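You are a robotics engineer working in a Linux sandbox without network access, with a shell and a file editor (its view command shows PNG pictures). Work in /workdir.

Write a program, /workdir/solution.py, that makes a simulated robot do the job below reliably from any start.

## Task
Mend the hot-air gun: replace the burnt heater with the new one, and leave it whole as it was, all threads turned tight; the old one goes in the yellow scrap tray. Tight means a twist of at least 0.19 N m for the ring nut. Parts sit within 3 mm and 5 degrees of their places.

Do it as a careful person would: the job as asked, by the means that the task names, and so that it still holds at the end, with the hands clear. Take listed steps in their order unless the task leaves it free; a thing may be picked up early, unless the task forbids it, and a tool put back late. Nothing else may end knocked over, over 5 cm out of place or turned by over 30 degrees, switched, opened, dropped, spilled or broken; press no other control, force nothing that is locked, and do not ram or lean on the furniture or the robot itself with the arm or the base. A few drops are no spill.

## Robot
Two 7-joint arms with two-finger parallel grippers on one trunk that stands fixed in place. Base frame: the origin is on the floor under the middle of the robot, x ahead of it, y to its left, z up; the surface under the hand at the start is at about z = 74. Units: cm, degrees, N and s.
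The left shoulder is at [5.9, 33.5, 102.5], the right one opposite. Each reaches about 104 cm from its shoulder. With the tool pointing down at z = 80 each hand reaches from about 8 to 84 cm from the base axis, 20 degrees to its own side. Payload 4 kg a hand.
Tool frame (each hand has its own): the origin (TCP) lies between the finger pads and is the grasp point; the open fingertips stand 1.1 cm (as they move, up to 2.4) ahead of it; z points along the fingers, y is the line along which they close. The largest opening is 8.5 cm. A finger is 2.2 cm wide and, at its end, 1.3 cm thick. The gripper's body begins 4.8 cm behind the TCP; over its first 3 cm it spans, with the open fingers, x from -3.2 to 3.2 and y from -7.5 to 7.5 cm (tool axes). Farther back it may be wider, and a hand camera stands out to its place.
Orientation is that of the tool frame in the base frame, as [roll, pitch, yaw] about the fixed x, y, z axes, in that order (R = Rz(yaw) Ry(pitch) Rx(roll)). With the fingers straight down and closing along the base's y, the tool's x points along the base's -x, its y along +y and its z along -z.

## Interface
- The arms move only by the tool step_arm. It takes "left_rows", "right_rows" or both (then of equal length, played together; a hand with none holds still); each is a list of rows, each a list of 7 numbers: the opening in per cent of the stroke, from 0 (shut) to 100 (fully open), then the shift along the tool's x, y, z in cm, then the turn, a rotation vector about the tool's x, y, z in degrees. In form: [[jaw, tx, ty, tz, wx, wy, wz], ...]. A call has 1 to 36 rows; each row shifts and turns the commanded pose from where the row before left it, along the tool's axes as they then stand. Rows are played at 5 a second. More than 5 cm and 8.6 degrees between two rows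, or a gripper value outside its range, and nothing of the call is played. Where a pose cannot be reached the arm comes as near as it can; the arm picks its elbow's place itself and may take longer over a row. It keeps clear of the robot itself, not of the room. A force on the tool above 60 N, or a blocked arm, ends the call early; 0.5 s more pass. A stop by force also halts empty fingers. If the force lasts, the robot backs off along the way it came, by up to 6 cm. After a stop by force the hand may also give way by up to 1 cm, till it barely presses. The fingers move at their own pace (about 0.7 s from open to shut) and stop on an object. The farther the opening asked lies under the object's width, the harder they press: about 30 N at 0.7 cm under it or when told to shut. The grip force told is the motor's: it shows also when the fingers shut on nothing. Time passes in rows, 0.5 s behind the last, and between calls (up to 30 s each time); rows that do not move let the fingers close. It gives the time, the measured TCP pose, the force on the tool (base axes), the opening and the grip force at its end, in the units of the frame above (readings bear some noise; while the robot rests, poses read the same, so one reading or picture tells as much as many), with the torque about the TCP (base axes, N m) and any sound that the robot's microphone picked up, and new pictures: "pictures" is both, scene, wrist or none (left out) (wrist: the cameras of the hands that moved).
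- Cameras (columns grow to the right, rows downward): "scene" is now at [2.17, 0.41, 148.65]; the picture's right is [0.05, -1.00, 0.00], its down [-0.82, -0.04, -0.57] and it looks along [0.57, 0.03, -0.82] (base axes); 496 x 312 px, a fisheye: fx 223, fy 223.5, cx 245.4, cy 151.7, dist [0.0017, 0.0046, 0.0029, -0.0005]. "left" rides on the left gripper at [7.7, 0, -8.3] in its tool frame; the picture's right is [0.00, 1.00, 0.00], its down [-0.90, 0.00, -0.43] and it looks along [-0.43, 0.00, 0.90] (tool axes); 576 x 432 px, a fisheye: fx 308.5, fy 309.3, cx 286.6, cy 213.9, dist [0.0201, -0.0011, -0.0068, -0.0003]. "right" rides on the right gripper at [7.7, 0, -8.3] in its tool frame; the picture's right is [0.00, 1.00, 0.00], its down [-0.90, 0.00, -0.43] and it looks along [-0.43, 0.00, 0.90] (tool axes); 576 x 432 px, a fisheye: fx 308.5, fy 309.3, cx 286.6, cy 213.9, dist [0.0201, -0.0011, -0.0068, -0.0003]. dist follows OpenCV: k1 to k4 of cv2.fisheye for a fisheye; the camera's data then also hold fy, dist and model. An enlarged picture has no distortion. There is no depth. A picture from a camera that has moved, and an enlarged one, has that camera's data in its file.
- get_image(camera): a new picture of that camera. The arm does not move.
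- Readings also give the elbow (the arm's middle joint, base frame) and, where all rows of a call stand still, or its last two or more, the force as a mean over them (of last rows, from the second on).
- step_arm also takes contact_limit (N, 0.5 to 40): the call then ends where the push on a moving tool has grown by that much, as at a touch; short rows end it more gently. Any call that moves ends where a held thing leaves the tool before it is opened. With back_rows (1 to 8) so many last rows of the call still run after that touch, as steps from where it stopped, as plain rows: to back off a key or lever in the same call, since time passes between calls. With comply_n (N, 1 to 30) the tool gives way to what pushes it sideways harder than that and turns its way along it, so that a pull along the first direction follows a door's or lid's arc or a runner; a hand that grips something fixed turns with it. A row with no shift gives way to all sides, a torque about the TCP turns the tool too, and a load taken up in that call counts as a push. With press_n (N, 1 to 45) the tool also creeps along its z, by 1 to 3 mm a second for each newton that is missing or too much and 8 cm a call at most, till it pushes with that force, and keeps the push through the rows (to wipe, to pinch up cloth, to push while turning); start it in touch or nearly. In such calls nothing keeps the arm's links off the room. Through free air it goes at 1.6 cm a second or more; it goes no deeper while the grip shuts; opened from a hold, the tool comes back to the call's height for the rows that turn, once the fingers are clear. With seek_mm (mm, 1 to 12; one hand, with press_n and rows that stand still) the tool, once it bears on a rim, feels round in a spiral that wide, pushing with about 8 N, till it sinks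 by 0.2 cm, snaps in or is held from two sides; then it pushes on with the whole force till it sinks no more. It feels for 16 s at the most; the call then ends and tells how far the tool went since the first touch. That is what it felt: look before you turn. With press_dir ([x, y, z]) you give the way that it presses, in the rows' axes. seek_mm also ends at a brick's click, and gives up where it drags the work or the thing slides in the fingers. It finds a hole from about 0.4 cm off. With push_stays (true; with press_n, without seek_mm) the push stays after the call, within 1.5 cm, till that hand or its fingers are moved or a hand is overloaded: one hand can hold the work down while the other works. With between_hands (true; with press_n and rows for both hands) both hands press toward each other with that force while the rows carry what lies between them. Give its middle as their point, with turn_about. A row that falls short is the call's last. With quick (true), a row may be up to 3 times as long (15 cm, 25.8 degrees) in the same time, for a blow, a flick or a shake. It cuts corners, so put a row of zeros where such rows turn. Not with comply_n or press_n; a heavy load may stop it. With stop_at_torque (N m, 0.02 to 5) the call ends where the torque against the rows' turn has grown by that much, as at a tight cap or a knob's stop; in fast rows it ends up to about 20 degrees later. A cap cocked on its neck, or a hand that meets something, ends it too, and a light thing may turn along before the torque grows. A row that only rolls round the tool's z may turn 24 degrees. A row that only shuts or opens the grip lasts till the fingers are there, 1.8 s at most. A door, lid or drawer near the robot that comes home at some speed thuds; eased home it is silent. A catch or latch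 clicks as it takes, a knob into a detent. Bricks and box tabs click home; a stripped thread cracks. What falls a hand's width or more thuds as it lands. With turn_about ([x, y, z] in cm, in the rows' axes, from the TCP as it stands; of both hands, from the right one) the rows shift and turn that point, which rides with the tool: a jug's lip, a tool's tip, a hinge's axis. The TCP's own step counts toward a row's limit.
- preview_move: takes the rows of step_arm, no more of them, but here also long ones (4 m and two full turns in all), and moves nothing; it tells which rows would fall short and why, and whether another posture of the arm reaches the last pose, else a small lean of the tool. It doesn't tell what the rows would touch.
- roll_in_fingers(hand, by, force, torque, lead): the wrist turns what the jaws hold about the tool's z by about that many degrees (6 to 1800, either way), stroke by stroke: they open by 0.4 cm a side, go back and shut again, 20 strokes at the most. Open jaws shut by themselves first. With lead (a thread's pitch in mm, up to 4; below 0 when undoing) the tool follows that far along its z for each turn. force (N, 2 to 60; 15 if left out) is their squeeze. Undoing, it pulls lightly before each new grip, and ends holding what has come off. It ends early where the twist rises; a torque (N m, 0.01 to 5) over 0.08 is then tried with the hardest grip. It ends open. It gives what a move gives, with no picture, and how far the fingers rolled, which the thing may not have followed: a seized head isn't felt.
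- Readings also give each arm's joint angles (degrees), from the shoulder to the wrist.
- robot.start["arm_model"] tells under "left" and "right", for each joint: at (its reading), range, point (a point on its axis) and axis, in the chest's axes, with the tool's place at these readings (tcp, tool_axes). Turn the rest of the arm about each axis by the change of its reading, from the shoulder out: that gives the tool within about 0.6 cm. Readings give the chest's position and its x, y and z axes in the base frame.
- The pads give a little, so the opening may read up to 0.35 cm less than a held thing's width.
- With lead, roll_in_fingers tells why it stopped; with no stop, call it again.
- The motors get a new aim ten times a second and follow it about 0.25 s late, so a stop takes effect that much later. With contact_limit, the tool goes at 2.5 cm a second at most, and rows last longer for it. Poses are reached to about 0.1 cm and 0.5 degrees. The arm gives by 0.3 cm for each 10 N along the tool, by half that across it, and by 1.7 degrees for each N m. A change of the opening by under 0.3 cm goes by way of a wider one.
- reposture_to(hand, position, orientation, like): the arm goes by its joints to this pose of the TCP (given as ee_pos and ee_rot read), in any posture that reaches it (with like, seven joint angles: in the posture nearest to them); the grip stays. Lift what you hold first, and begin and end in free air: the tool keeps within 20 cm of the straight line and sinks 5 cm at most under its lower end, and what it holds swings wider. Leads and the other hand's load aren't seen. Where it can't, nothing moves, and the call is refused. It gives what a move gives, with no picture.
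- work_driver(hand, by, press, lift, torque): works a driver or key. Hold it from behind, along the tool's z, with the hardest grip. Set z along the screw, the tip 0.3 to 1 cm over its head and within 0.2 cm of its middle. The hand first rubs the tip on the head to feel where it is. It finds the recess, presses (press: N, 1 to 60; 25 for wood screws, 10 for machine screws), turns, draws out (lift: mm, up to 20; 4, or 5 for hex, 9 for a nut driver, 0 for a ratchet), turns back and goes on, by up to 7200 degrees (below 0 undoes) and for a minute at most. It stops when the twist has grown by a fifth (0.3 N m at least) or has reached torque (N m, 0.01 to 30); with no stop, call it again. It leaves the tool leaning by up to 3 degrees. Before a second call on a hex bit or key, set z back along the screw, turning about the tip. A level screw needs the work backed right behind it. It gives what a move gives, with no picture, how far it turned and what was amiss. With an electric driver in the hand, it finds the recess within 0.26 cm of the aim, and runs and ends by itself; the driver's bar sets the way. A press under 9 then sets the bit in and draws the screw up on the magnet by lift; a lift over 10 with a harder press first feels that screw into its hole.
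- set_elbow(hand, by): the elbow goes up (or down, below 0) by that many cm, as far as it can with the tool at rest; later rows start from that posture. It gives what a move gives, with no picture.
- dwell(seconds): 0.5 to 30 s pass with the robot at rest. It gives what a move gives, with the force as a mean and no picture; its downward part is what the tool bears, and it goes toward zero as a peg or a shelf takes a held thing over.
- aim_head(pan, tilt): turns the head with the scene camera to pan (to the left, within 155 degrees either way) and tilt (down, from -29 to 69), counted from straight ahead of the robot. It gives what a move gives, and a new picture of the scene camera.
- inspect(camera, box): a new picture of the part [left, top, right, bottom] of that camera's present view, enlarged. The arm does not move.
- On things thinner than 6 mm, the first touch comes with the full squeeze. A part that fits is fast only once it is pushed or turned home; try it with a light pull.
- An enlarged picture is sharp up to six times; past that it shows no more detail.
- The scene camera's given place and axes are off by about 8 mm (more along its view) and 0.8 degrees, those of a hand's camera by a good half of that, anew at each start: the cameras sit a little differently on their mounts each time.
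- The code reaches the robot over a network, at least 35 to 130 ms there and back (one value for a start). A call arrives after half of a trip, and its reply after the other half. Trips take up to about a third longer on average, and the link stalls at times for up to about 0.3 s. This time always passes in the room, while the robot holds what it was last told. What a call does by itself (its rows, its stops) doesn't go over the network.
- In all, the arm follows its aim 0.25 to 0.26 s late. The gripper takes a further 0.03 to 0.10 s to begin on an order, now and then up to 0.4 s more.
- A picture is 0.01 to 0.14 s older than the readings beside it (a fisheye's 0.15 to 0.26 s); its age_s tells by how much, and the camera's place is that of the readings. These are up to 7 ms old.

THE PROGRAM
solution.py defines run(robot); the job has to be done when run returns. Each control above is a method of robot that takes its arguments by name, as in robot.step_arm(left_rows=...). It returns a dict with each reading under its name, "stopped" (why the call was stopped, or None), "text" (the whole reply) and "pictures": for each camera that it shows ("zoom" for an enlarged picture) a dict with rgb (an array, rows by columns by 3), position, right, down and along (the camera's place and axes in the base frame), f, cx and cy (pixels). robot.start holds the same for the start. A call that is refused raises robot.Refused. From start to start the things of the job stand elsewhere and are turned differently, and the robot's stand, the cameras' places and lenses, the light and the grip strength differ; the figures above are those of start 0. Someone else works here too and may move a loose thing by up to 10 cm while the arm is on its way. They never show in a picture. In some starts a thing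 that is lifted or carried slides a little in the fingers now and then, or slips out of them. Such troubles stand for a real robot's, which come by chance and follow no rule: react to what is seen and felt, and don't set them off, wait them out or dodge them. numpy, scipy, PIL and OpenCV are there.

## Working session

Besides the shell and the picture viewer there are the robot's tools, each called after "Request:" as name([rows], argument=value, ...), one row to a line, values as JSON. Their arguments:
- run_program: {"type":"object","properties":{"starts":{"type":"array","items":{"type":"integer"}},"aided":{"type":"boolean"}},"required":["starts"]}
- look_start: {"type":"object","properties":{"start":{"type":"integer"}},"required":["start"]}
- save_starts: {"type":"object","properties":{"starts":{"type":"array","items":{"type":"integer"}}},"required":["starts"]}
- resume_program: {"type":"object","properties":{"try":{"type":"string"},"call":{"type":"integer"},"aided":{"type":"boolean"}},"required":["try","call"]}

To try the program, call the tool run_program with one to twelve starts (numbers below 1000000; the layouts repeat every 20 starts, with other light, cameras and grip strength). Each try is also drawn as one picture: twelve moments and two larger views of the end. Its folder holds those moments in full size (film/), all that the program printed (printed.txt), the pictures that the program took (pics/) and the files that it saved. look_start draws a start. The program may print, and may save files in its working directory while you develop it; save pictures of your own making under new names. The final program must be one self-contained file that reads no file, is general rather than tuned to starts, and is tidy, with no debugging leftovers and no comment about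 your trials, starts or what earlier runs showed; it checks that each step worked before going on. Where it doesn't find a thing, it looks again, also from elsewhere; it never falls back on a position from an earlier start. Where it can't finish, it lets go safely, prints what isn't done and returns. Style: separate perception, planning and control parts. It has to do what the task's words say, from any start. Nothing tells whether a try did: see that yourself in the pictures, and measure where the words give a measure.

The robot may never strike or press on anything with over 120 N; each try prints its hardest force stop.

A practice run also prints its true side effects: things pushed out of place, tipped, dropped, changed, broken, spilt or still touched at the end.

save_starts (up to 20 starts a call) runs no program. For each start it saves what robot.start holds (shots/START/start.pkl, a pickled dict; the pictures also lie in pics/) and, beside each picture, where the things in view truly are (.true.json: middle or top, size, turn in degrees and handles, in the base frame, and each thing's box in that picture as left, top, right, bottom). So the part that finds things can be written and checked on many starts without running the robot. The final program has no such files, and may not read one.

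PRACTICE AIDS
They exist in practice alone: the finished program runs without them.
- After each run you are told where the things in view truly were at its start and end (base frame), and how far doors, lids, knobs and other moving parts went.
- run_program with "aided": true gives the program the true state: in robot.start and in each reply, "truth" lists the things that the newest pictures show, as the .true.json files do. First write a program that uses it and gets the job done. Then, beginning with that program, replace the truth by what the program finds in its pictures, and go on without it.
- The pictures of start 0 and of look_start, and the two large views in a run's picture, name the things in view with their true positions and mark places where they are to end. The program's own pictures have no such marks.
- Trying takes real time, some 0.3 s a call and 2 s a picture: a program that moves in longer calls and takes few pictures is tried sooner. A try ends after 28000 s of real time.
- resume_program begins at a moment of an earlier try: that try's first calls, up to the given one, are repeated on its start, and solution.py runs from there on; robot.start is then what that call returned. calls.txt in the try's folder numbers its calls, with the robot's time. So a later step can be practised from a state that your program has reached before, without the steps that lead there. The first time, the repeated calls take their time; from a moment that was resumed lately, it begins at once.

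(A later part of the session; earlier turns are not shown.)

```bash
cd /workdir && cat src/35_scene.py src/40_planning.py
```

```text
# ======================================================================================
# Perception: the things on the bench
# ======================================================================================
GOOD_FIT = 0.55     # the share of an outline that has to lie on edges


def sight_upright(view, shape, foot, reach, depth=0.5, step=0.1, hand=None):
    """Fits an upright shape whose foot is within reach of that place (along the line of sight: within depth)."""
    sighting = Sighting(view, shape, Pose(foot), hand=hand)
    ray = unit(sighting.pose.along(shape.middle) - view.eye.p)
    across = unit(np.cross(ray, view.eye.R[:, 1]))
    basis = np.array([across, np.cross(ray, across), ray])
    sighting.search(lattice((reach, reach, depth), (step, step, 0.6)) @ basis, step)
    return sighting.refine([1, 1, 1, 0.7, 0.7, 30], pivot=shape.middle)


class GroundMap:
    """A view redrawn as seen from straight above, true for one height."""
    cell = 0.25

    def __init__(self, view, centre, reach=34.0):
        ticks = np.arange(-reach, reach, self.cell)
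        self.corner = np.asarray(centre[:2]) - reach
        self.points = centre + np.stack([*np.meshgrid(ticks, ticks), np.zeros((len(ticks),) * 2)], -1)
        pixels = view.project(self.points)
        self.seen = view.shows(pixels)
        self.colour = sample(np.log(cv2.GaussianBlur(view.rgb.astype(np.float32), (0, 0), 1) + 12), pixels)
        self.distance = np.linalg.norm(self.points - centre, axis=2)

    def cleaned(self, mask, close, clear):
        """The mask with gaps up to close cm filled and specks up to clear cm taken out."""
        mask = (mask & self.seen).astype(np.uint8)
        for operation, size in ((cv2.MORPH_CLOSE, close), (cv2.MORPH_OPEN, clear)):
            kernel = cv2.getStructuringElement(cv2.MORPH_ELLIPSE, (2 * int(size / self.cell / 2) + 1,) * 2)
            mask = cv2.morphologyEx(mask, operation, kernel)
        return mask

    def patches(self, mask, least):
        """The corner points of the hull of each patch of at least that many cm2, the largest first."""
        contours = cv2.findContours(mask, cv2.RETR_EXTERNAL, cv2.CHAIN_APPROX_SIMPLE)[0]
        contours = sorted((c for c in contours if cv2.contourArea(c) * self.cell ** 2 > least), key=cv2.contourArea)
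        return [(cv2.convexHull(c)[:, 0] * self.cell + self.corner).astype(np.float32) for c in contours[::-1]]


def find_mat_and_leaflet(view, centre):
    """The corners of the mat round the gun's foot, and the foot line of the leaflet; None for what doesn't show.

    The line is a pose whose x axis points away from the leaflet.
    """
    ground = GroundMap(view, centre)
    usual = np.median(ground.colour[ground.seen & (ground.distance > 6) & (ground.distance < 13)], 0)
    difference = ground.colour - usual
    light = difference.mean(2)
    tint = np.linalg.norm(difference - light[..., None], axis=2)
    pieces = ground.patches(ground.cleaned((tint < 0.1) & (np.abs(light) < 0.3), 0.5, 1.5), 60)
    pieces = [piece for piece in pieces if cv2.pointPolygonTest(piece, tuple(map(float, centre[:2])), True) > -8]
    mat = cv2.boxPoints(cv2.minAreaRect(np.concatenate(pieces))) if pieces else None
    sheets = ground.patches(ground.cleaned(ground.cleaned((tint < 0.25) & (light > 0.35), 0.5, 1.0), 3.0, 3.0), 80)
    if not sheets:
        return mat, None
    corners = cv2.approxPolyDP(sheets[0], 1.0, True)[:, 0] @ np.eye(2, 3) + centre[2] * UP
    sides = np.roll(corners, -1, 0) - corners
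    outward = unit(np.cross(sides, UP))
    outward *= np.sign(((corners - corners.mean(0)) * outward).sum(1))[:, None]
    best = np.argmax(np.linalg.norm(sides, axis=1) * ((centre - corners) * outward).sum(1))
    return mat, Pose(corners[best], turn([0, 0, bearing(outward[best])]))


def is_bare(view, spot):
    """Whether the table shows round that spot with nothing on it."""
    ground = GroundMap(view, spot, reach=3.5)
    darkest, lightest = np.percentile(ground.colour, [3, 97], axis=(0, 1))
    return bool(ground.seen.all() and (lightest - darkest).max() < 0.35)


def yellowness(rgb):
    """How yellow each pixel is, from 0 (wood, mat, metal) to 1 (the tray)."""
    red, green, blue = np.moveaxis(np.log(cv2.GaussianBlur(rgb.astype(np.float32), (0, 0), 0.7) + 12), -1, 0)
    return np.clip((green - blue - np.maximum(red - green, 0.15) - 0.3) / 0.35, 0, 1)


def find_tray(view, centre):
    """The tray's sighting, or None. centre lies on the mat."""
    yellow = yellowness(view.rgb)
    ground = GroundMap(view, centre + (TRAY.height - 0.5) * UP)
    mask = ground.cleaned(sample(yellow, view.project(ground.points)) > 0.5, 1.5, 1.0)
    best = None
    for patch in ground.patches(mask, 10)[:3]:
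        guess = Pose([*cv2.minAreaRect(patch)[0], centre[2]])
        sighting = Sighting(view, TRAY, guess, image=np.dstack([yellow, yellow]))
        sighting.search(lattice((4.5, 4.5, 0), (0.3, 0.3, 1)), 0.45, turns=[UP * a for a in range(0, 180, 5)])
        sighting.refine([1, 1, 0.1, 0.5, 0.5, 30], grain=0.1)
        if best is None or sighting.quality > best.quality:
            best = sighting
    return best if best and best.quality > 0.45 else None


def tray_is_filled(view, tray):
    """Whether something of a heater's size lies on the tray's yellow floor."""
    floor = lattice((*(TRAY.half - 1.0), 0), (0.25, 0.25, 1)) + (TRAY.floor + 0.8) * UP
    pixels = view.project(tray.outward(floor))
    covered = view.shows(pixels) & (sample(yellowness(view.rgb), pixels) < 0.3)
    return covered.sum() * 0.25 ** 2 > 4


def sight_held(view, tool, part, held):
    """Fits a part between the fingers. It can slide along the pads and turn about the line in which they close."""
    best = None
    for reach, swings in ((0.4, [0]), (2.0, range(-36, 37, 6))):
        sighting = Sighting(view, part.shape, tool @ held, hand=(tool, part.width))
        offsets = lattice((reach, 0.1, reach), (0.1, 0.1, 0.1)) @ tool.R.T
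        sighting.search(offsets, 0.1, turns=[swing * tool.R[:, 1] for swing in swings], pivot=part.grip)
        sighting.refine([1, 0.1, 1, 0.5, 6, 0.5], axes=tool.R, pivot=part.grip)
        if best is None or sighting.quality > best.quality:
            best = sighting
        if best.quality > 0.7:
            break
    return best


def hood_is_down(view, neck):
    """Whether the golden hood shows just over the neck's grey top, and not the dark heater."""
    facing = bearing(view.eye.p - neck)
    wall = [neck + towards(facing + a) + h * UP for a in (-20, 0, 20) for h in (0.4, 0.7, 1.0)]
    top = [neck + 1.35 * towards(facing + a) for a in range(-60, 61, 15)]
    colours = sample(np.log(view.rgb.astype(np.float32) + 12), view.project(np.array([wall, top])))
    warmth = np.median(colours[..., 1] - colours[..., 2], axis=1)
    return warmth[0] - warmth[1] > 0.4


def ribs_row(view):
    """The mean row of the handle's blue ribs in an enlarged picture, or None if they don't show."""
    colour = np.log(cv2.GaussianBlur(view.rgb.astype(np.float32), (0, 0), 1.5) + 12)
    rows = np.nonzero(colour[..., 2] - colour[..., 0] > 0.55)[0]
    return float(np.mean(rows)) if len(rows) > 60 else None


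# ======================================================================================
# Planning
# ======================================================================================
SIDE_DIP = 20           # how far the hand points down when it holds an upright part
STAND_OFF = 7.0         # the hand looks at a part from this far back before it takes it


class Part:
    """A loose part of the gun.

    grip: height of the grasp over its foot; seat: height of its foot over the neck when it is home;
    engage: how far it slides down over or into its mate; skirt: how far it reaches under its foot when carried;
    bulk: (height, radius) of balls that cover it; standing: what shows of it in its place, if not all.
    """

    def __init__(self, name, shape, width, grip, seat, engage, bulk, skirt=0.0, standing=None):
        self.name, self.shape, self.standing, self.width, self.grip = name, shape, standing or shape, width, grip
        self.seat, self.engage, self.skirt, self.bulk = seat, engage, skirt, np.array(bulk, float)

    def balls(self, pose):
        return np.c_[pose.p + self.bulk[:, :1] * pose.R[:, 2], self.bulk[:, 1]]


def rod(radius, length):
    return [(h, radius) for h in np.linspace(radius, length - 0.6 * radius, int(length / radius) + 1)]


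BARREL_SET = Part("barrel", BARREL, 2.7, 4.6, 0.0, 6.2, [(1.0, 2.2)] + rod(1.4, 9) + [(9.8, 0.6)], skirt=NUT_HANG)
MICA_HOOD = Part("mica hood", HOOD, 2.2, 4.4, 0.0, 6.0, rod(1.1, 6.2))
OLD_ELEMENT, NEW_ELEMENT = (Part(name, HEATER, 1.7, 6.0, -SOCKET_DEPTH, SOCKET_DEPTH, rod(0.85, 7.8), standing=SEATED_HEATER)
                            for name in ("burnt heater", "new heater"))
BOX_CORNERS = np.array(list(itertools.product((-1, 1), repeat=3)))


def ring(centre, radius, size):
    count = int(2 * np.pi * radius / size) + 1
    return np.array([[*(centre + radius * towards(a)), size] for a in np.linspace(0, 360, count, endpoint=False)])


class Bench:
    """What is known of the bench: the fixed things, and where each loose part is."""

    def __init__(self, neck):
        self.neck = np.array(neck, float)       # middle of the neck's top
        self.level = self.neck[2] - NECK_HEIGHT  # height of the mat
        self.mat = self.leaflet = self.tray = self.rack = None
        self.spots = []                         # where a part could stand, on the mat or on bare table
        self.places = {}                        # part: its pose, unless it is in the hand

    @property
    def centre(self):
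        return self.neck * FLAT + self.level * UP

    def balls(self, but=(), places=None):
        """Balls (x, y, z, radius) that cover everything that stands on the bench."""
        c = self.centre
        balls = [ring(c, 4.6, 0.8), ring(c + 3.4 * UP, 3.3, 1.0), ring(c + 5.6 * UP, 2.2, 1.1)]
        balls.append([[*(c + h * UP), 2.0] for h in np.arange(7, NECK_HEIGHT - 1, 1.3)])
        if self.rack is not None:
            balls += [ring(self.rack * FLAT + self.level * UP, 2.3, 0.7), [[*(self.rack + 0.4 * UP), 1.7]]]
        if self.tray is not None:
            x, y = TRAY.half - 0.2
            corners = [(x, y), (-x, y), (-x, -y), (x, -y), (x, y)]
            edge = np.concatenate([np.linspace(a, b, 20) for a, b in zip(corners, corners[1:])])
            for height in (TRAY.height - 0.2, 1.0):
                balls.append(np.c_[self.tray.outward(np.c_[edge, np.full(len(edge), height)]), np.full(len(edge), 0.2)])
        balls += [part.balls(pose) for part, pose in {**self.places, **(places or {})}.items() if part not in but]
        return np.concatenate(balls)

    def room(self, tool, gap, balls, load=None, floor=True):
        """The least distance from the hand, and from the load (its balls in tool axes), to anything."""
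        middles, halves = hand_boxes(gap)
        local = tool.inward(balls[:, :3])
        beyond = np.abs(local[:, None] - middles) - halves
        outside = np.linalg.norm(np.maximum(beyond, 0), axis=2) + np.minimum(beyond.max(2), 0)
        room = (outside - balls[:, 3:]).min()
        corners = tool.outward(middles[:, None] + halves[:, None] * BOX_CORNERS)
        room = min(room, corners[0 if floor else 2:, :, 2].min() - self.level)
        if self.leaflet is not None:
            x, _, z = self.leaflet.inward(corners.reshape(-1, 3)).T
            room = min(room, (x + 0.25 * z).min())
        if load is not None:
            room = min(room, (np.linalg.norm(local[:, None] - load[:, :3], axis=2) - balls[:, 3:] - load[:, 3]).min())
            if floor:
                room = min(room, (tool.outward(load[:, :3])[:, 2] - load[:, 3]).min() - self.level)
        return float(room)

    def on_mat(self, point):
        """How far inside the mat's edge the point lies."""
        return cv2.pointPolygonTest(self.mat, (float(point[0]), float(point[1])), True)


class Reach:
    """Judges how comfortably the arm reaches a pose."""

    def __init__(self, start, side):
        model = start["arm_model"][side]
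        joints = np.array(model["point"], float)
        self.shoulder = np.array(start["chest position"]) + joints[1] @ np.array(start["chest axes"])
        self.upper, self.fore, self.hand = np.linalg.norm(np.diff([*joints[1::2], model["tcp"]], axis=0), axis=1)

    def ease(self, tool):
        """Degrees left to the nearest joint's end, with the best elbow that stays high; under 0 is out of reach."""
        span = tool.along(-self.hand) - self.shoulder
        length = np.linalg.norm(span)
        cosine = (length ** 2 - self.upper ** 2 - self.fore ** 2) / (2 * self.upper * self.fore)
        if abs(cosine) >= 1:
            return -30 * abs(cosine)
        bend = np.degrees(np.arccos(cosine))
        way = span / length
        left = unit(np.cross(UP, way))
        out = (self.upper ** 2 - self.fore ** 2 + length ** 2) / (2 * length)
        swivel = np.radians([0, 20, 40, 60])[:, None]
        elbow = out * way + np.sqrt(self.upper ** 2 - out ** 2) * (np.cos(swivel) * np.cross(way, left) + np.sin(swivel) * left)
        forearm = unit(span - elbow) @ tool.R
        pitch = np.degrees(np.arccos(np.clip(forearm[:, 2], -1, 1)))
        twist = -np.degrees(np.arctan2(forearm[:, 1], -forearm[:, 0]))
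        twist = np.abs(twist) if attitude_angles(tool.R)[1] > 60 else twist
        return float(min((bend - 12) * 0.7, 142 - bend, np.minimum(115 - pitch, twist - 8).max()))


def side_grasp(part, foot, azimuth, dip=SIDE_DIP):
    """The tool's pose that holds an upright part standing there."""
    return Pose(foot + part.grip * UP, attitude(azimuth, dip))


def placing(held, foot, azimuth):
    """The tool's pose that stands the held part (its pose in tool axes) upright on that spot."""
    R = attitude(azimuth, SIDE_DIP)
    axis = R @ held.R[:, 2]
    lean = np.degrees(np.arccos(np.clip(axis[2], -1, 1)))
    if lean > 0.8:
        R = turn(unit(np.cross(axis, UP)) * lean) @ R
    return Pose(foot - R @ held.p, R)


def backed(tool, distance=STAND_OFF):
    return Pose(tool.along(-distance), tool.R)


def working_gap(part):
    return part.width + 2.6


def plan_swing(bench, reach):
    """The azimuths between which the hand swings to turn the nut."""
    nut = bench.neck + 0.6 * UP
    balls = bench.balls(but=list(bench.places))
    balls = balls[balls[:, 2] < bench.level + 9]
    usable = [az for az in range(40, 136, 2)
              if reach.ease(Pose(nut, attitude(az, SIDE_DIP))) > 6
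              and bench.room(Pose(nut, attitude(az, SIDE_DIP)), 5.6, balls) > 1.5]
    if len(usable) < 8:
        raise Failure("the hand has no room to turn the nut")
    high = min(usable[-1], max(usable[0], 60) + 50)
    return max(usable[0], high - 50), high


def plan_usual_azimuth(bench, reach):
    """The azimuth that suits both the gun and the new heater's rack, so that parts are carried without a turn."""
    def merit(azimuth):
        grasps = [side_grasp(NEW_ELEMENT, foot, azimuth) for foot in (bench.rack, bench.neck)]
        return min(22, *(reach.ease(pose) for grasp in grasps for pose in (grasp, backed(grasp)))) - 0.1 * abs(azimuth - 88)

    return max(range(70, 111, 3), key=merit)


def grasp_merit(bench, reach, part, foot, azimuth, balls):
    """The least room, and the least ease, of the hand while it comes down, takes or leaves an upright part."""
    grasp = side_grasp(part, foot, azimuth)
    poses = [grasp, backed(grasp), backed(grasp, STAND_OFF / 2), grasp.shifted(6 * UP), backed(grasp).shifted(6 * UP)]
    ease = min(reach.ease(pose) for pose in poses)
    return (min(bench.room(pose, working_gap(part), balls) for pose in poses) if ease > 0 else -9), ease


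def plan_azimuth(bench, reach, part, foot, usual):
    """From where the hand takes an upright part: the usual azimuth if it will do, else the nearest that does."""
    balls = bench.balls(but=[part])
    choices = sorted(usual + np.arange(-90, 91, 10), key=lambda azimuth: abs(azimuth - usual))
    for least in (1.0, 0.3):
        for azimuth in choices:
            room, ease = grasp_merit(bench, reach, part, foot, azimuth, balls)
            if room > least and ease > 5 * least:
                return azimuth
    raise Failure(f"the hand can't get at the {part.name}")


def plan_spots(bench, views):
    """Spots on the mat, and those beside it on the working hand's side at which a view shows bare table."""
    spots = []
    for spot in bench.centre + lattice((13.5, 28.5, 0), (1.5, 1.5, 1)):
        inside, table = bench.on_mat(spot), spot - MAT_THICKNESS * UP
        if inside > 0:
            spots.append(spot)
        elif spot[1] > bench.mat[:, 1].max() + 1 and any(is_bare(view, table) for view in views):
            spots.append(table)
    return spots


def plan_parking(bench, reach, part, usual, later=(), avoid=()):
    """A free spot for the part, and the hand's azimuth there.

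    later: (tool pose, gap) that have to stay free while it stands there; avoid: spots that didn't do.
    """
    balls = bench.balls(but=[part])
    low = balls[balls[:, 2] - balls[:, 3] < bench.level + 12]
    options = []
    for spot in bench.spots:
        free = (np.linalg.norm((low[:, :3] - spot) * FLAT, axis=1) - low[:, 3]).min() - part.bulk[:, 1].max()
        level = abs(bench.on_mat(spot)) - part.bulk[:, 1].max()
        if free < 1.2 or level < 0.4 or any(np.linalg.norm(spot - other) < 4 for other in avoid):
            continue
        spare = min((bench.room(tool, gap, part.balls(Pose(spot))) for tool, gap in later), default=9)
        merit = min(free, 3) + min(level, 2) + 2 * min(spare, 2) - 0.08 * np.linalg.norm(spot - bench.centre)
        options += [(merit - 0.03 * abs(swing), spot, usual + swing) for swing in (0, -15, 15, -30, 30)]
    best = None
    for merit, foot, azimuth in sorted(options, key=lambda option: -option[0]):
        if best and merit + 6 < best[0]:
            break
        room, ease = grasp_merit(bench, reach, part, foot, azimuth, balls)
        merit += 2 * min(room, 2) + 0.1 * min(ease, 20)
        if room > 0.8 and ease > 6 and (best is None or merit > best[0]):
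            best = merit, foot, azimuth
    if best is None:
        raise Failure(f"there is no room for the {part.name}")
    return best[1:]


def plan_laying(bench, reach, part, held, count=6):
    """Poses of the tool that lay the held part down in the tray, the best first."""
    balls = bench.balls(but=[part])
    rim = np.abs(bench.tray.inward(balls[:, :3]) - [0, 0, 1.5]).dot(np.diag(1 / np.r_[TRAY.half, 1.0])).max(1) < 1
    load = part.balls(held)
    gap = part.width + 0.9
    middles, halves = hand_boxes(part.width)
    tips = (middles[:2, None] + halves[:2, None] * BOX_CORNERS).reshape(-1, 3)
    length_way = bearing(bench.tray.R[:, 0])
    options = []
    for end, skew, dip, bank in itertools.product((0, 180), range(-30, 31, 10), range(70, 121, 10), range(-30, 31, 10)):
        azimuth = (length_way + end + skew + 30) % 360 - 30
        R = attitude(azimuth, dip, bank)
        body = load[:, :3] @ R.T
        lowest = min((body[:, 2] - load[:, 3]).min(), (tips @ R.T)[:, 2].min())
        fall = body[:, 2].mean() - part.width / 2 - lowest
        tool = Pose(bench.tray.along(TRAY.floor - lowest) - body.mean(0) * FLAT, R)
        ease = min(reach.ease(tool), reach.ease(tool.shifted(12 * UP)))
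        if ease > 3 and fall < 2.1 and -15 < azimuth < 290:
            cost = 1.2 * fall + 0.02 * abs(skew) + 0.02 * abs(bank) + 0.002 * abs(azimuth - 90) - 0.1 * min(ease, 20)
            options.append((cost, tool))
    shifts = lattice((1.2, 0.8, 0), (1.2, 0.8, 1)) @ bench.tray.R.T
    plans = []
    for cost, middle in sorted(options, key=lambda option: option[0]):
        if len(plans) >= count and cost - 5 > plans[count - 1][0]:
            break
        for tool in (middle.shifted(shift) for shift in shifts):
            inside = bench.room(tool, gap, balls[rim], load, floor=False)
            if inside < 0.25:
                continue
            around = min(bench.room(tool.shifted(lift * UP), gap, balls[~rim], load, floor=False) for lift in (0, 4, 8))
            if around > 0.4:
                plans.append((cost - 3 * min(inside, 0.7) - 1.5 * min(around, 2), tool))
        plans.sort(key=lambda plan: plan[0])
    return [tool for _, tool in plans[:count]]


def glide(start, goal, step=3.0, swing=8.0):
    """Poses, a row apart, from start (left out) to goal. The hand turns far about the vertical only pointing down."""
    first, last = attitude_angles(start.R), attitude_angles(goal.R)
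    knots = [first, last]
    if abs(first[0] - last[0]) > 45 and min(first[1], last[1]) < 60 < max(first[1], last[1]):
        knots.insert(1, np.array([first[0] if first[1] < last[1] else last[0], 85, 0]))
    sums = np.r_[0, np.cumsum(np.abs(np.diff(knots, axis=0)).sum(1) + 1e-6)]
    count = max(1, int(np.ceil(np.linalg.norm(goal.p - start.p) / step)))
    while True:
        poses = [Pose(start.p + t * (goal.p - start.p),
                      attitude(*(np.interp(t * sums[-1], sums, column) for column in np.transpose(knots))))
                 for t in np.linspace(0, 1, count + 1)]
        widest = max(np.linalg.norm(turn_between(a.R, b.R)) for a, b in zip(poses, poses[1:]))
        if widest <= swing:
            return poses[1:]
        count = max(count + 1, int(count * widest / swing))


def plan_route(bench, reach, start, goal, gap, load=None, but=()):
    """Corners of the lowest way to the goal (up, across, down) that keeps hand and load clear of things."""
    balls = bench.balls(but=but)
    best = None
    for height in np.arange(min(start.p[2], goal.p[2]), bench.level + 42, 2.0):
        first, second = (pose.shifted(max(height - pose.p[2], 0) * UP) for pose in (start, goal))
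        across = glide(first, second, step=1.5)
        ends = min(bench.room(pose, gap, balls, load) for pose in (start, goal))
        room = min(bench.room(pose, gap, balls, load) for pose in across)
        corners = [pose for pose, end in ((first, start), (second, goal)) if pose.p[2] > end.p[2] + 0.1] + [goal]
        if room > np.clip(ends - 0.2, 1.0, 2.0):
            return corners
        if best is None or room > best[0]:
            best = room, corners
    if best[0] < 0:
        raise Failure("the hand finds no clear way")
    return best[1]
```

```bash
cd /workdir && cat src/50_control.py
```

```text
# ======================================================================================
# Control: one hand and the cameras
# ======================================================================================
class Hand:
    """One arm with its gripper. Rows are steps from the commanded pose, so that pose is followed here."""

    def __init__(self, robot, side):
        self.robot, self.side = robot, side
        self.read(robot.start)
        self.aim, self.trust, self.gap = self.pose, 1, min(self.opening, FULL_GAP)

    def read(self, reply):
        self.reply = reply
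        angles = reply[f"{self.side}_ee_rot"]
        self.pose = Pose(reply[f"{self.side}_ee_pos"], Rotation.from_euler("xyz", angles, degrees=True).as_matrix())
        self.force, self.torque = np.array(reply[f"{self.side}_force"]), np.array(reply[f"{self.side}_torque"])
        self.opening, self.elbow = reply[f"{self.side}_opening"], np.array(reply[f"{self.side}_elbow"])

    def rows(self, poses, gaps):
        return [[float(v) for v in (np.clip(100 * gap / FULL_GAP, 0, 100), *a.inward(b.p), *turn_between(a.R, b.R))]
                for a, b, gap in zip([self.aim] + poses, poses, gaps)]

    def play(self, poses, gaps=None, **options):
        """Goes through the poses, a row each. True if it came to the last one."""
        gaps = gaps or [self.gap] * len(poses)
        for first in range(0, len(poses), 36):
            batch = poses[first:first + 36]
            rows = self.rows(batch, gaps[first:])
            self.read(self.robot.step_arm(**{f"{self.side}_rows": rows}, pictures="none", **options))
            self.gap = gaps[first + len(batch) - 1]
            miss = self.pose.p - batch[-1].p
            twist = turn_between(batch[-1].R, self.pose.R)
            if self.reply["stopped"] or np.linalg.norm(miss) > 0.7 or np.linalg.norm(twist) > 3:
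                self.aim, self.trust = self.pose, 1
                return False
            if np.abs(np.array(rows)[:, 1:]).max() > 1e-6:
                self.trust = min(self.trust + 1, 8)
                self.aim = Pose(batch[-1].p + miss / self.trust, batch[-1].R @ turn(twist / self.trust))
        return True

    def move(self, *corners, step=3.0, gap=None, **options):
        """Goes in straight lines by way of the corners, and rests a moment at each."""
        poses = [self.aim]
        for corner in corners:
            if np.linalg.norm(turn_between(poses[-1].R, corner.R)) < 0.3:
                corner = Pose(corner.p, poses[-1].R)
            poses += glide(poses[-1], corner, step)
            poses.append(poses[-1])
        return self.play(poses[1:], [self.gap if gap is None else gap] * (len(poses) - 1), **options)

    def can_follow(self, *corners):
        """Asks the robot whether the whole way is in reach."""
        poses = [self.aim]
        for corner in corners:
            poses += glide(poses[-1], corner, step=12, swing=20)
        rows = self.rows(poses[1:], [self.gap] * len(poses))
        return "short" not in self.robot.preview_move(**{f"{self.side}_rows": rows})["text"]

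    def set_gap(self, gap):
        self.play([self.aim], [gap])

    def raise_elbow(self, least):
        if self.elbow[2] < least:
            try:
                self.read(self.robot.set_elbow(hand=self.side, by=float(least + 8 - self.elbow[2])))
            except self.robot.Refused:
                return
            self.aim, self.trust = self.pose, 1


class Cameras:
    """Takes pictures with the head's camera and with that of the working hand."""

    def __init__(self, robot, hand):
        self.robot, self.hand = robot, hand
        self.lens = robot.start["pictures"][hand.side]
        self.head = robot.start["pictures"]["scene"]
        self.rig = hand.pose.inverse() @ View(self.lens).given
        self.mount, self.head_mount = np.zeros(6), np.zeros(6)

    def tool_at(self, view):
        """Where the tool was when the hand's camera took this picture."""
        return view.given @ self.rig.inverse()

    def from_tool(self, tool):
        """The view, without a picture, of the hand's camera at that pose of the tool."""
        eye = tool @ self.rig
        return View({**self.lens, "position": eye.p, **dict(zip(("right", "down", "along"), eye.R.T))}, self.mount)

    def wide(self):
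        side = self.hand.side
        return View(self.robot.get_image(camera=side)["pictures"][side], self.mount)

    def aim_head(self, pan, tilt):
        self.head = self.robot.aim_head(pan=pan, tilt=tilt)["pictures"]["scene"]

    def enlarged(self, camera, whole, points, margin):
        """A square part of the whole view that holds the points with margin cm round them; None if they don't show."""
        points = np.array(points)
        pixels = whole.project(points)
        if not whole.shows(pixels.mean(0), 10):
            return None
        pads = np.array([[margin * whole.scale(point)] for point in points])
        low, high = (pixels - pads).min(0), (pixels + pads).max(0)
        size = np.array(whole.rgb.shape[1::-1])
        half = np.clip((high - low).max() / 2, size[0] / 12, size[1] / 2 - 1)
        middle = np.clip((low + high) / 2, half, size - half)
        box = [int(v) for v in (*(middle - half), *(middle + half))]
        return self.robot.inspect(camera=camera, box=box)["pictures"]["zoom"]

    def close(self, points, margin):
        picture = self.enlarged(self.hand.side, self.from_tool(self.hand.pose), points, margin)
        return picture and View(picture, self.mount)

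    def close_from_head(self, points, margin):
        picture = self.enlarged("scene", View(self.head, self.head_mount), points, margin)
        return picture and View(picture, self.head_mount)

    def upright(self, shape, foot, reach=1.0, **options):
        """Looks for an upright shape near that place. Gives its sighting if it is there."""
        view = self.close([foot + shape.height * UP, foot + shape.hull[0, 0] * UP], shape.radius + reach + 0.3)
        sighting = view and sight_upright(view, shape, foot, reach, **options)
        return sighting if sighting and sighting.quality > GOOD_FIT else None

    def with_head(self, sighting):
        """The sighting's pose, made exact along the hand camera's line of sight by the head's view from the side."""
        pose, shape = sighting.pose, sighting.shape
        view = self.close_from_head([pose.along(shape.middle)], 7)
        if view is None:
            return pose
        second = Sighting(view, shape, pose, hand=(self.hand.pose, self.hand.opening))
        second.search(lattice((0.5, 0.5, 0), (0.07, 0.07, 1)) @ view.eye.R.T, 0.07)
        prior, spread, axes, pivot = sighting.bounds
        second.refine(np.r_[0.3, 0.3, 0.3, spread[3:]], axes, pivot)
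        return fuse(sighting, second) if second.quality > 0.45 else pose
```

```bash
cd /workdir && cat -n src/60_job.py
```

```text
     1	
     2	
     3	# ======================================================================================
     4	# Control: the job
     5	# ======================================================================================
     6	NUT_WIDTH, NUT_GRIP, NUT_GAP = 4.3, 3.5, 5.7
     7	TIGHT_TORQUE = 0.42     # N m; safely over the 0.19 that is asked, far under what the fingers can pass on
     8	SURVEY = [((-5, 4, 19), 15, 95), ((-3, 8, 19), 90, 85), ((-1, 7, 19), 160, 75),
     9	          ((-3, 12, 17), 95, 75), ((-2, 14, 11.5), 88, 45), ((0, 10, 6.5), 85, 20)]
    10	
    11	
    12	class Job:
    13	    def __init__(self, robot):
    14	        self.robot = robot
    15	        self.hand, self.idle = Hand(robot, "left"), Hand(robot, "right")
    16	        self.cameras, self.reach = Cameras(robot, self.hand), Reach(robot.start, "left")
    17	        self.bench = None
    18	        self.part = self.held = None    # what the hand holds, and its pose in tool axes
    19	        self.azimuths = {}              # part: from where it was set down
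    20	
    21	    # ---------------------------------------------------------------- looking round
    22	    def find_gun(self):
    23	        """The barrel's sighting in the head's camera."""
    24	        level = 75.0
    25	        for pan, tilt in ((0, 55), (-25, 52), (25, 52), (0, 40), (0, 67)):
    26	            self.cameras.aim_head(pan, tilt)
    27	            whole = View(self.cameras.head)
    28	            middle = whole.cast(whole.centre, level + NECK_HEIGHT)
    29	            view = self.cameras.close_from_head([middle], 29)
    30	            for foot in sweep(view, BARREL, middle, 30, count=3):
    31	                close = self.cameras.close_from_head([foot + BARREL.middle * UP], 8)
    32	                sighting = close and sight_upright(close, BARREL, foot, 0.8, depth=2.4)
    33	                if sighting and sighting.quality > GOOD_FIT:
    34	                    return sighting
    35	        raise Failure("the gun is nowhere to be seen")
    36	
    37	    def survey(self):
    38	        """Looks at the bench from all round, which also tells how the cameras really sit."""
    39	        hand, cameras = self.hand, self.cameras
    40	        self.idle.move(Pose([32, -28, 123], FINGERS_DOWN))
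    41	        from_head = self.find_gun()
    42	        neck = from_head.pose.p
    43	        sightings, overviews = [], []
    44	        for index, (offset, azimuth, dip) in enumerate(SURVEY):
    45	            hand.move(Pose(neck + offset, attitude(azimuth, dip)))
    46	            if index == 3:
    47	                continue
    48	            if index in (0, 2):
    49	                overviews.append(cameras.wide().picture)
    50	            sighting = cameras.upright(BARREL, neck, 1.8 if sightings else 3.2, depth=2.4, step=0.12)
    51	            if sighting:
    52	                sightings.append(sighting)
    53	                neck = np.mean([s.pose.p for s in sightings], 0)
    54	        if len(sightings) < 3:
    55	            raise Failure("the hand's camera doesn't see the gun clearly")
    56	        cameras.mount, neck = calibrate(sightings, neck, 10)
    57	        cameras.head_mount, _ = calibrate([from_head], neck, 0.001)
    58	        bench = self.bench = Bench(neck)
    59	        bench.places = {part: Pose(neck + part.seat * UP) for part in (BARREL_SET, MICA_HOOD, OLD_ELEMENT)}
    60	        self.nut_home = self.nut_height()
    61	        overviews = [View(picture, cameras.mount) for picture in overviews]
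    62	        for view in overviews:
    63	            mat, leaflet = find_mat_and_leaflet(view, bench.centre)
    64	            bench.mat = mat if bench.mat is None else bench.mat
    65	            bench.leaflet = bench.leaflet or leaflet
    66	        if bench.mat is None:
    67	            raise Failure("the mat doesn't show")
    68	        bench.spots = plan_spots(bench, overviews)
    69	        self.find_tray(overviews)
    70	        self.find_standing(NEW_ELEMENT, bench.centre + RACK_HEIGHT * UP, overviews[0])
    71	        bench.rack = bench.places[NEW_ELEMENT].p
    72	        self.usual = plan_usual_azimuth(bench, self.reach)
    73	        self.swing = plan_swing(bench, self.reach)
    74	
    75	    def overviews(self):
    76	        """Wide pictures of the bench from high up, one viewpoint after the other."""
    77	        for offset, azimuth, dip in (((-2, 9, 20), 88, 75), ((-5, 4, 20), 15, 95), ((-1, 7, 20), 160, 75)):
    78	            self.travel(Pose(self.bench.neck + offset, attitude(azimuth, dip)))
    79	            yield self.cameras.wide()
    80	
    81	    def find_tray(self, views=()):
    82	        def best_of(views):
    83	            sightings = [find_tray(view, self.bench.centre) for view in views]
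    84	            return max((s for s in sightings if s), key=lambda s: s.quality, default=None)
    85	
    86	        best = best_of(views)
    87	        later = self.overviews()
    88	        while not best or best.quality < 0.6:
    89	            view = next(later, None)
    90	            if view is None:
    91	                raise Failure("the scrap tray is nowhere to be seen")
    92	            best = best_of([view])
    93	        self.bench.tray = Pose(best.pose.p, turn([0, 0, bearing(best.pose.R[:, 0])]))
    94	
    95	    def find_standing(self, part, centre, first_view=None):
    96	        """Searches the bench for the part, standing with its foot about level with centre."""
    97	        for view in itertools.chain([first_view] if first_view else [], self.overviews()):
    98	            for foot in sweep(view, part.standing, centre, 30, count=3):
    99	                sighting = self.cameras.upright(part.standing, foot, 0.8, depth=1.2)
   100	                if sighting and sighting.quality > 0.7:
   101	                    self.bench.places[part] = Pose(sighting.pose.p)
   102	                    return
   103	        raise Failure(f"the {part.name} is nowhere to be seen")
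   104	
   105	    def settle(self, sighting):
   106	        """The sighting's pose; over the gun, where parts have to meet, the head's camera has a say."""
   107	        near = np.linalg.norm((sighting.pose.p - self.bench.neck) * FLAT) < 4
   108	        return self.cameras.with_head(sighting) if near else sighting.pose
   109	
   110	    def locate(self, shape, foot, reach, **options):
   111	        """The foot of the upright shape near that place, or None if it isn't there."""
   112	        sighting = self.cameras.upright(shape, foot, reach, **options)
   113	        return sighting and self.settle(sighting)
   114	
   115	    def nut_height(self):
   116	        """Height of the nut's lower edge over the neck's top."""
   117	        neck = self.bench.neck
   118	        view = self.cameras.close([neck + 1.5 * UP, neck - UP], 3.5)
   119	        sighting = Sighting(view, NUT, Pose(neck - 0.8 * UP))
   120	        sighting.search(lattice((0.15, 0.15, 1.0), (0.05, 0.05, 0.05)), 0.05)
   121	        sighting.refine([0.1, 0.1, 1, 0.3, 0.3, 1], prior=Pose(neck))
   122	        return sighting.pose.p[2] - neck[2]
   123	
   124	    def feel_hold(self):
   125	        """Makes sure that the fingers still have the part between them."""
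   126	        if self.part and self.hand.reply["stopped"]:
   127	            self.hand.set_gap(self.hand.gap)
   128	        if self.part and abs(self.hand.opening - self.part.width) > 0.5:
   129	            part, self.part = self.part, None
   130	            raise Dropped(f"the {part.name} has left the hand")
   131	
   132	    def check_hold(self):
   133	        """Looks how the part sits in the fingers now."""
   134	        part, pose = self.part, self.hand.pose @ self.held
   135	        view = self.cameras.close([pose.along(part.shape.height), pose.p], part.shape.radius + 1.2)
   136	        tool = self.cameras.tool_at(view)
   137	        sighting = sight_held(view, tool, part, self.held)
   138	        if sighting.quality > 0.45:
   139	            self.held = tool.inverse() @ self.settle(sighting)
   140	
   141	    # ---------------------------------------------------------------- moving
   142	    def move(self, *corners, **options):
   143	        arrived = self.hand.move(*corners, **options)
   144	        self.feel_hold()
   145	        return arrived
   146	
   147	    def route(self, goal, gap=None):
   148	        load = self.part and self.part.balls(self.held)
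   149	        gap = self.part.width if self.part else max(self.hand.gap, gap or 0)
   150	        return plan_route(self.bench, self.reach, self.hand.aim, goal, gap, load)
   151	
   152	    def travel(self, goal, gap=None):
   153	        if not self.move(*self.route(goal, gap), gap=gap):
   154	            raise Failure("the arm was stopped on its way")
   155	        self.hand.raise_elbow(self.bench.level + 22)
   156	
   157	    def lower(self, goal, force=3.0):
   158	        """Goes down to the goal and a little farther, till it touches. Gives how far over the goal that was."""
   159	        self.move(goal.shifted(-0.6 * UP), step=0.4, contact_limit=force)
   160	        return self.hand.pose.p[2] - goal.p[2]
   161	
   162	    def lift(self, height):
   163	        self.move(self.hand.aim.shifted(height * UP), step=1.0)
   164	        self.check_hold()
   165	
   166	    def let_go(self, gap):
   167	        part, self.part = self.part, None
   168	        self.bench.places[part] = Pose((self.hand.pose @ self.held).p)
   169	        self.hand.set_gap(gap)
   170	
   171	    def let_stand(self):
   172	        """Lets go of the upright part and draws the hand back. Gives the foot at which the part is seen then."""
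   173	        part = self.part
   174	        self.let_go(working_gap(part))
   175	        self.move(backed(self.hand.aim), step=1.5)
   176	        seen = self.locate(part.standing, self.bench.places[part].p, 1.5, depth=1.2)
   177	        if not seen:
   178	            raise Dropped(f"the {part.name} doesn't stand where it was put")
   179	        self.bench.places[part] = Pose(seen.p)
   180	        return seen.p
   181	
   182	    # ---------------------------------------------------------------- handling parts
   183	    def take(self, part, shallow=0.0):
   184	        """Grips an upright part from the side."""
   185	        hand, bench = self.hand, self.bench
   186	        for _ in range(5):
   187	            foot = bench.places[part].p
   188	            azimuth = plan_azimuth(bench, self.reach, part, foot, self.azimuths.get(part, self.usual))
   189	            self.travel(backed(side_grasp(part, foot, azimuth)), working_gap(part))
   190	            seen = self.locate(part.standing, foot, 1.5)
   191	            if not seen:
   192	                self.find_standing(part, bench.centre * FLAT + foot[2] * UP)
   193	                continue
   194	            bench.places[part] = Pose(seen.p)
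   195	            if np.linalg.norm(seen.p - foot) > 0.8:
   196	                continue
   197	            grasp = backed(side_grasp(part, seen.p, azimuth), shallow)
   198	            if self.move(grasp, step=0.5, contact_limit=4):
   199	                hand.set_gap(part.width - 0.8)
   200	                if abs(hand.opening - part.width) < 0.4:
   201	                    self.part, self.held = part, hand.pose.inverse() @ bench.places.pop(part)
   202	                    self.held.p[1] = 0
   203	                    return
   204	            hand.set_gap(working_gap(part))
   205	            self.move(backed(grasp))
   206	        raise Failure(f"the {part.name} could not be gripped")
   207	
   208	    def park(self):
   209	        """Stands the held part on a free spot."""
   210	        part, tried = self.part, []
   211	        for _ in range(4):
   212	            spot, azimuth = plan_parking(self.bench, self.reach, part, self.usual, self.keep_free, tried)
   213	            hover = (part.skirt + 1.8) * UP
   214	            self.travel(placing(self.held, spot + hover, azimuth))
   215	            self.check_hold()
   216	            goal = placing(self.held, spot, azimuth)
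   217	            self.move(goal.shifted(hover))
   218	            if self.lower(goal) < 0.45:
   219	                self.azimuths[part] = azimuth
   220	                self.let_stand()
   221	                return
   222	            tried.append(spot)
   223	            self.lift(3)
   224	        raise Failure(f"the {part.name} could not be set down")
   225	
   226	    def fit(self):
   227	        """Slides the held part down into or over what is on top of the gun. True if it sits there then."""
   228	        part, hand, bench = self.part, self.hand, self.bench
   229	        home = self.mate * FLAT + (bench.neck[2] + part.seat) * UP
   230	        hover = (part.engage + part.skirt + 1.0) * UP
   231	        self.travel(placing(self.held, home + hover, self.usual))
   232	        for attempt in range(10):
   233	            self.check_hold()
   234	            trial = 0.0 if attempt < 2 else 0.12 + 0.1 * (attempt > 5)
   235	            goal = placing(self.held, home + trial * towards(90 * attempt + 45 * (attempt > 5)), self.usual)
   236	            self.move(goal.shifted(hover), step=0.5)
   237	            left = self.lower(goal)
   238	            if 0.25 < left < part.engage - 0.7:
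   239	                left = self.lower(Pose(hand.aim.p * FLAT + goal.p[2] * UP, hand.aim.R), force=6.0)
   240	            if left < 0.25:
   241	                foot = self.let_stand()
   242	                if abs(foot[2] - home[2]) > 0.3:
   243	                    return False
   244	                self.mate = foot
   245	                return True
   246	            self.move(Pose(hand.aim.p * FLAT + (goal.p + hover)[2] * UP, hand.aim.R), step=1.0)
   247	        raise Failure(f"the {part.name} doesn't go into its place")
   248	
   249	    def discard(self):
   250	        """Lays the held part down in the scrap tray."""
   251	        part, hand, bench = self.part, self.hand, self.bench
   252	        for _ in range(5):
   253	            goals = plan_laying(bench, self.reach, part, self.held)
   254	            goal = next((g for g in goals if hand.can_follow(*self.route(g.shifted(12 * UP)), g)), None)
   255	            if goal is None:
   256	                raise Failure("the hand can't get into the scrap tray")
   257	            self.travel(goal.shifted(12 * UP))
   258	            tray, held = bench.tray, self.held
   259	            self.check_hold()
   260	            self.find_tray([self.cameras.wide()])
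   261	            skew = (bearing(bench.tray.R[:, 0]) - bearing(tray.R[:, 0]) + 90) % 180 - 90
   262	            slid = np.linalg.norm(self.held.along(part.shape.middle) - held.along(part.shape.middle))
   263	            if np.linalg.norm((bench.tray.p - tray.p) * FLAT) > 0.6 or abs(skew) > 5 or slid > 0.5:
   264	                continue
   265	            goal = goal.shifted((bench.tray.p - tray.p) * FLAT)
   266	            self.move(goal.shifted(3.5 * UP), step=1.5, contact_limit=5)
   267	            if self.lower(goal.shifted(-0.6 * UP), force=2.0) < 1.2:
   268	                self.let_go(part.width + 0.9)
   269	                del bench.places[part]
   270	                self.move(hand.aim.shifted(14 * UP), step=1.5)
   271	                if not tray_is_filled(self.cameras.wide(), bench.tray):
   272	                    raise Dropped(f"the {part.name} isn't in the tray")
   273	                return
   274	            self.move(goal.shifted(12 * UP))
   275	        raise Failure(f"the {part.name} could not be laid in the tray")
   276	
   277	    # ---------------------------------------------------------------- the ring nut
   278	    def at_nut(self, azimuth):
   279	        return Pose(self.bench.neck + 0.65 * UP, attitude(azimuth, SIDE_DIP))
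   280	
   281	    def go_to_nut(self):
   282	        self.travel(backed(self.at_nut(self.usual), 8), NUT_GAP)
   283	        if not self.move(self.at_nut(self.usual), step=0.5, contact_limit=5):
   284	            raise Failure("something is in the way at the nut")
   285	
   286	    def regrip_nut(self, azimuth):
   287	        """Opens, swings to the azimuth and grips the nut."""
   288	        hand = self.hand
   289	        poses = [hand.aim] + glide(hand.aim, self.at_nut(azimuth), swing=8.5)
   290	        hand.play(poses + poses[-1:], [NUT_GAP] * len(poses) + [NUT_GRIP])
   291	        if abs(hand.opening - NUT_WIDTH) > 0.5:
   292	            raise Failure("the nut is not between the fingers")
   293	
   294	    def leave_nut(self):
   295	        self.hand.set_gap(NUT_GAP)
   296	        self.move(self.at_nut(self.usual))
   297	        self.move(backed(self.hand.aim, 8), step=1.5)
   298	
   299	    def undo_nut(self, angle):
   300	        low, high = self.swing
   301	        self.go_to_nut()
   302	        for _ in range(int(np.ceil(angle / (high - low)))):
   303	            self.regrip_nut(low)
   304	            self.hand.play(glide(self.hand.aim, self.at_nut(high), swing=8.5))
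   305	        self.leave_nut()
   306	
   307	    def do_up_nut(self):
   308	        """Turns the nut on till it holds against the twist that counts as tight."""
   309	        hand, (low, high) = self.hand, self.swing
   310	        self.go_to_nut()
   311	        for _ in range(int(2 * 360 * NUT_TRAVEL / THREAD_PITCH / (high - low))):
   312	            self.regrip_nut(high)
   313	            if hand.play(glide(hand.aim, self.at_nut(low), swing=8.5), stop_at_torque=0.2):
   314	                continue
   315	            for azimuth in np.arange(attitude_angles(hand.aim.R)[0], low, -2.5)[1:]:
   316	                hand.play([self.at_nut(azimuth)])
   317	                if hand.torque[2] > TIGHT_TORQUE:
   318	                    self.leave_nut()
   319	                    return
   320	                if hand.torque[2] < 0.08:
   321	                    break
   322	        raise Failure("the nut doesn't come tight")
   323	
   324	    # ---------------------------------------------------------------- the steps
   325	    def free_barrel(self):
   326	        """Undoes the nut till the barrel lifts and the handle stays. Ends with the barrel in the hand."""
   327	        angle = 360 * NUT_TRAVEL / THREAD_PITCH + 90
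   328	        ribs = self.bench.neck - 4.5 * UP
   329	        for _ in range(5):
   330	            self.undo_nut(angle)
   331	            self.take(BARREL_SET)
   332	            start, before = self.hand.aim, self.cameras.close_from_head([ribs], 5)
   333	            self.move(start.shifted(1.2 * UP), step=0.4)
   334	            after = self.cameras.close_from_head([ribs], 5)
   335	            rows = [ribs_row(view) for view in (before, after)]
   336	            pixels = before.project(np.array([ribs, ribs + 1.2 * UP]))[:, 1]
   337	            if None in rows or rows[0] - rows[1] < 0.5 * (pixels[0] - pixels[1]):
   338	                return
   339	            self.lower(start)
   340	            self.let_stand()
   341	            angle = 200
   342	        raise Failure("the nut doesn't come free")
   343	
   344	    def draw_barrel_off(self):
   345	        """Lifts the barrel off the mica hood. If the hood jams in it and comes along, it goes back and lifts anew."""
   346	        start = self.hand.aim
   347	        top = start.shifted((BARREL_SET.engage + BARREL_SET.skirt) * UP)
   348	        for attempt in range(6):
   349	            aside = 0.1 * (attempt > 1) * towards(90 * attempt)
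   350	            self.move(top.shifted(aside), step=1.0)
   351	            if hood_is_down(self.cameras.close_from_head([self.bench.neck], 5), self.bench.neck):
   352	                return self.lift(0.6)
   353	            self.lower(start.shifted(aside))
   354	        raise Failure("the mica hood comes along with the barrel")
   355	
   356	    def remove_barrel(self):
   357	        bench = self.bench
   358	        grasp = side_grasp(NEW_ELEMENT, bench.rack, self.usual)
   359	        held = backed(side_grasp(OLD_ELEMENT, np.zeros(3), self.usual), 0.8).inverse()
   360	        self.keep_free = [(pose, working_gap(NEW_ELEMENT)) for pose in (grasp, backed(grasp))]
   361	        self.keep_free += [(pose, 2.6) for pose in plan_laying(bench, self.reach, OLD_ELEMENT, held, 1)]
   362	        self.free_barrel()
   363	        self.draw_barrel_off()
   364	        self.park()
   365	
   366	    def remove_hood(self):
   367	        self.take(MICA_HOOD)
   368	        self.lift(MICA_HOOD.engage + 1.2)
   369	        self.park()
   370	
   371	    def remove_heater(self):
   372	        self.take(OLD_ELEMENT, shallow=0.8)
   373	        self.lift(SOCKET_DEPTH + 1.5)
   374	        self.discard()
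   375	        self.travel(backed(side_grasp(NEW_ELEMENT, self.bench.neck - SOCKET_DEPTH * UP, self.usual)))
   376	        seen = self.locate(NECK, self.bench.neck, 0.6)
   377	        self.mate = seen.p if seen else self.bench.neck
   378	
   379	    def install(self, part):
   380	        for attempt in range(3):
   381	            self.take(part)
   382	            self.lift(part.engage + part.skirt + 1.0 if attempt else 3)
   383	            if self.fit():
   384	                return
   385	        raise Failure(f"the {part.name} doesn't sit in its place")
   386	
   387	    def tighten(self):
   388	        self.bench.neck = self.mate * FLAT + self.bench.neck[2] * UP
   389	        for _ in range(3):
   390	            self.do_up_nut()
   391	            self.travel(Pose(self.bench.neck + SURVEY[-1][0], attitude(*SURVEY[-1][1:])))
   392	            if self.nut_height() < self.nut_home + 0.25:
   393	                return
   394	            self.undo_nut(360)
   395	        raise Failure("the nut binds before it is home")
   396	
   397	    def withdraw(self):
   398	        """Sets down what the hand still holds, and takes the hand clear of the bench."""
   399	        if self.part:
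   400	            try:
   401	                self.park()
   402	            except Failure:
   403	                pass
   404	        if self.part:
   405	            self.hand.move(self.hand.aim.shifted(-30 * UP), step=0.5, contact_limit=3)
   406	            self.let_go(working_gap(self.part))
   407	        if self.bench:
   408	            self.hand.set_gap(max(self.hand.gap, NUT_GAP) if self.hand.gap == NUT_GRIP else self.hand.gap)
   409	            self.move(backed(self.hand.aim, 5), step=1.5)
   410	            self.travel(Pose(self.bench.neck + (-3, 18, 22), attitude(85, 50)))
   411	
   412	    def steps(self):
   413	        return [("look over the bench", self.survey),
   414	                ("take off the ring nut and the barrel", self.remove_barrel),
   415	                ("take off the mica hood", self.remove_hood),
   416	                ("put the burnt heater in the scrap tray", self.remove_heater),
   417	                ("fit the new heater", lambda: self.install(NEW_ELEMENT)),
   418	                ("put the mica hood back", lambda: self.install(MICA_HOOD)),
   419	                ("put the barrel back", lambda: self.install(BARREL_SET)),
   420	                ("turn the ring nut tight", self.tighten)]
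   421	
   422	
   423	def run(robot):
   424	    job = Job(robot)
   425	    steps = job.steps()
   426	    try:
   427	        while steps:
   428	            steps[0][1]()
   429	            del steps[0]
   430	        print("The gun is mended.")
   431	    except (Failure, robot.Refused) as failure:
   432	        print(f"Stopped: {failure}. Not done: {'; '.join(name for name, _ in steps)}.")
   433	    try:
   434	        job.withdraw()
   435	    except (Failure, robot.Refused) as failure:
   436	        print(f"The hand isn't clear of the bench: {failure}.")
```

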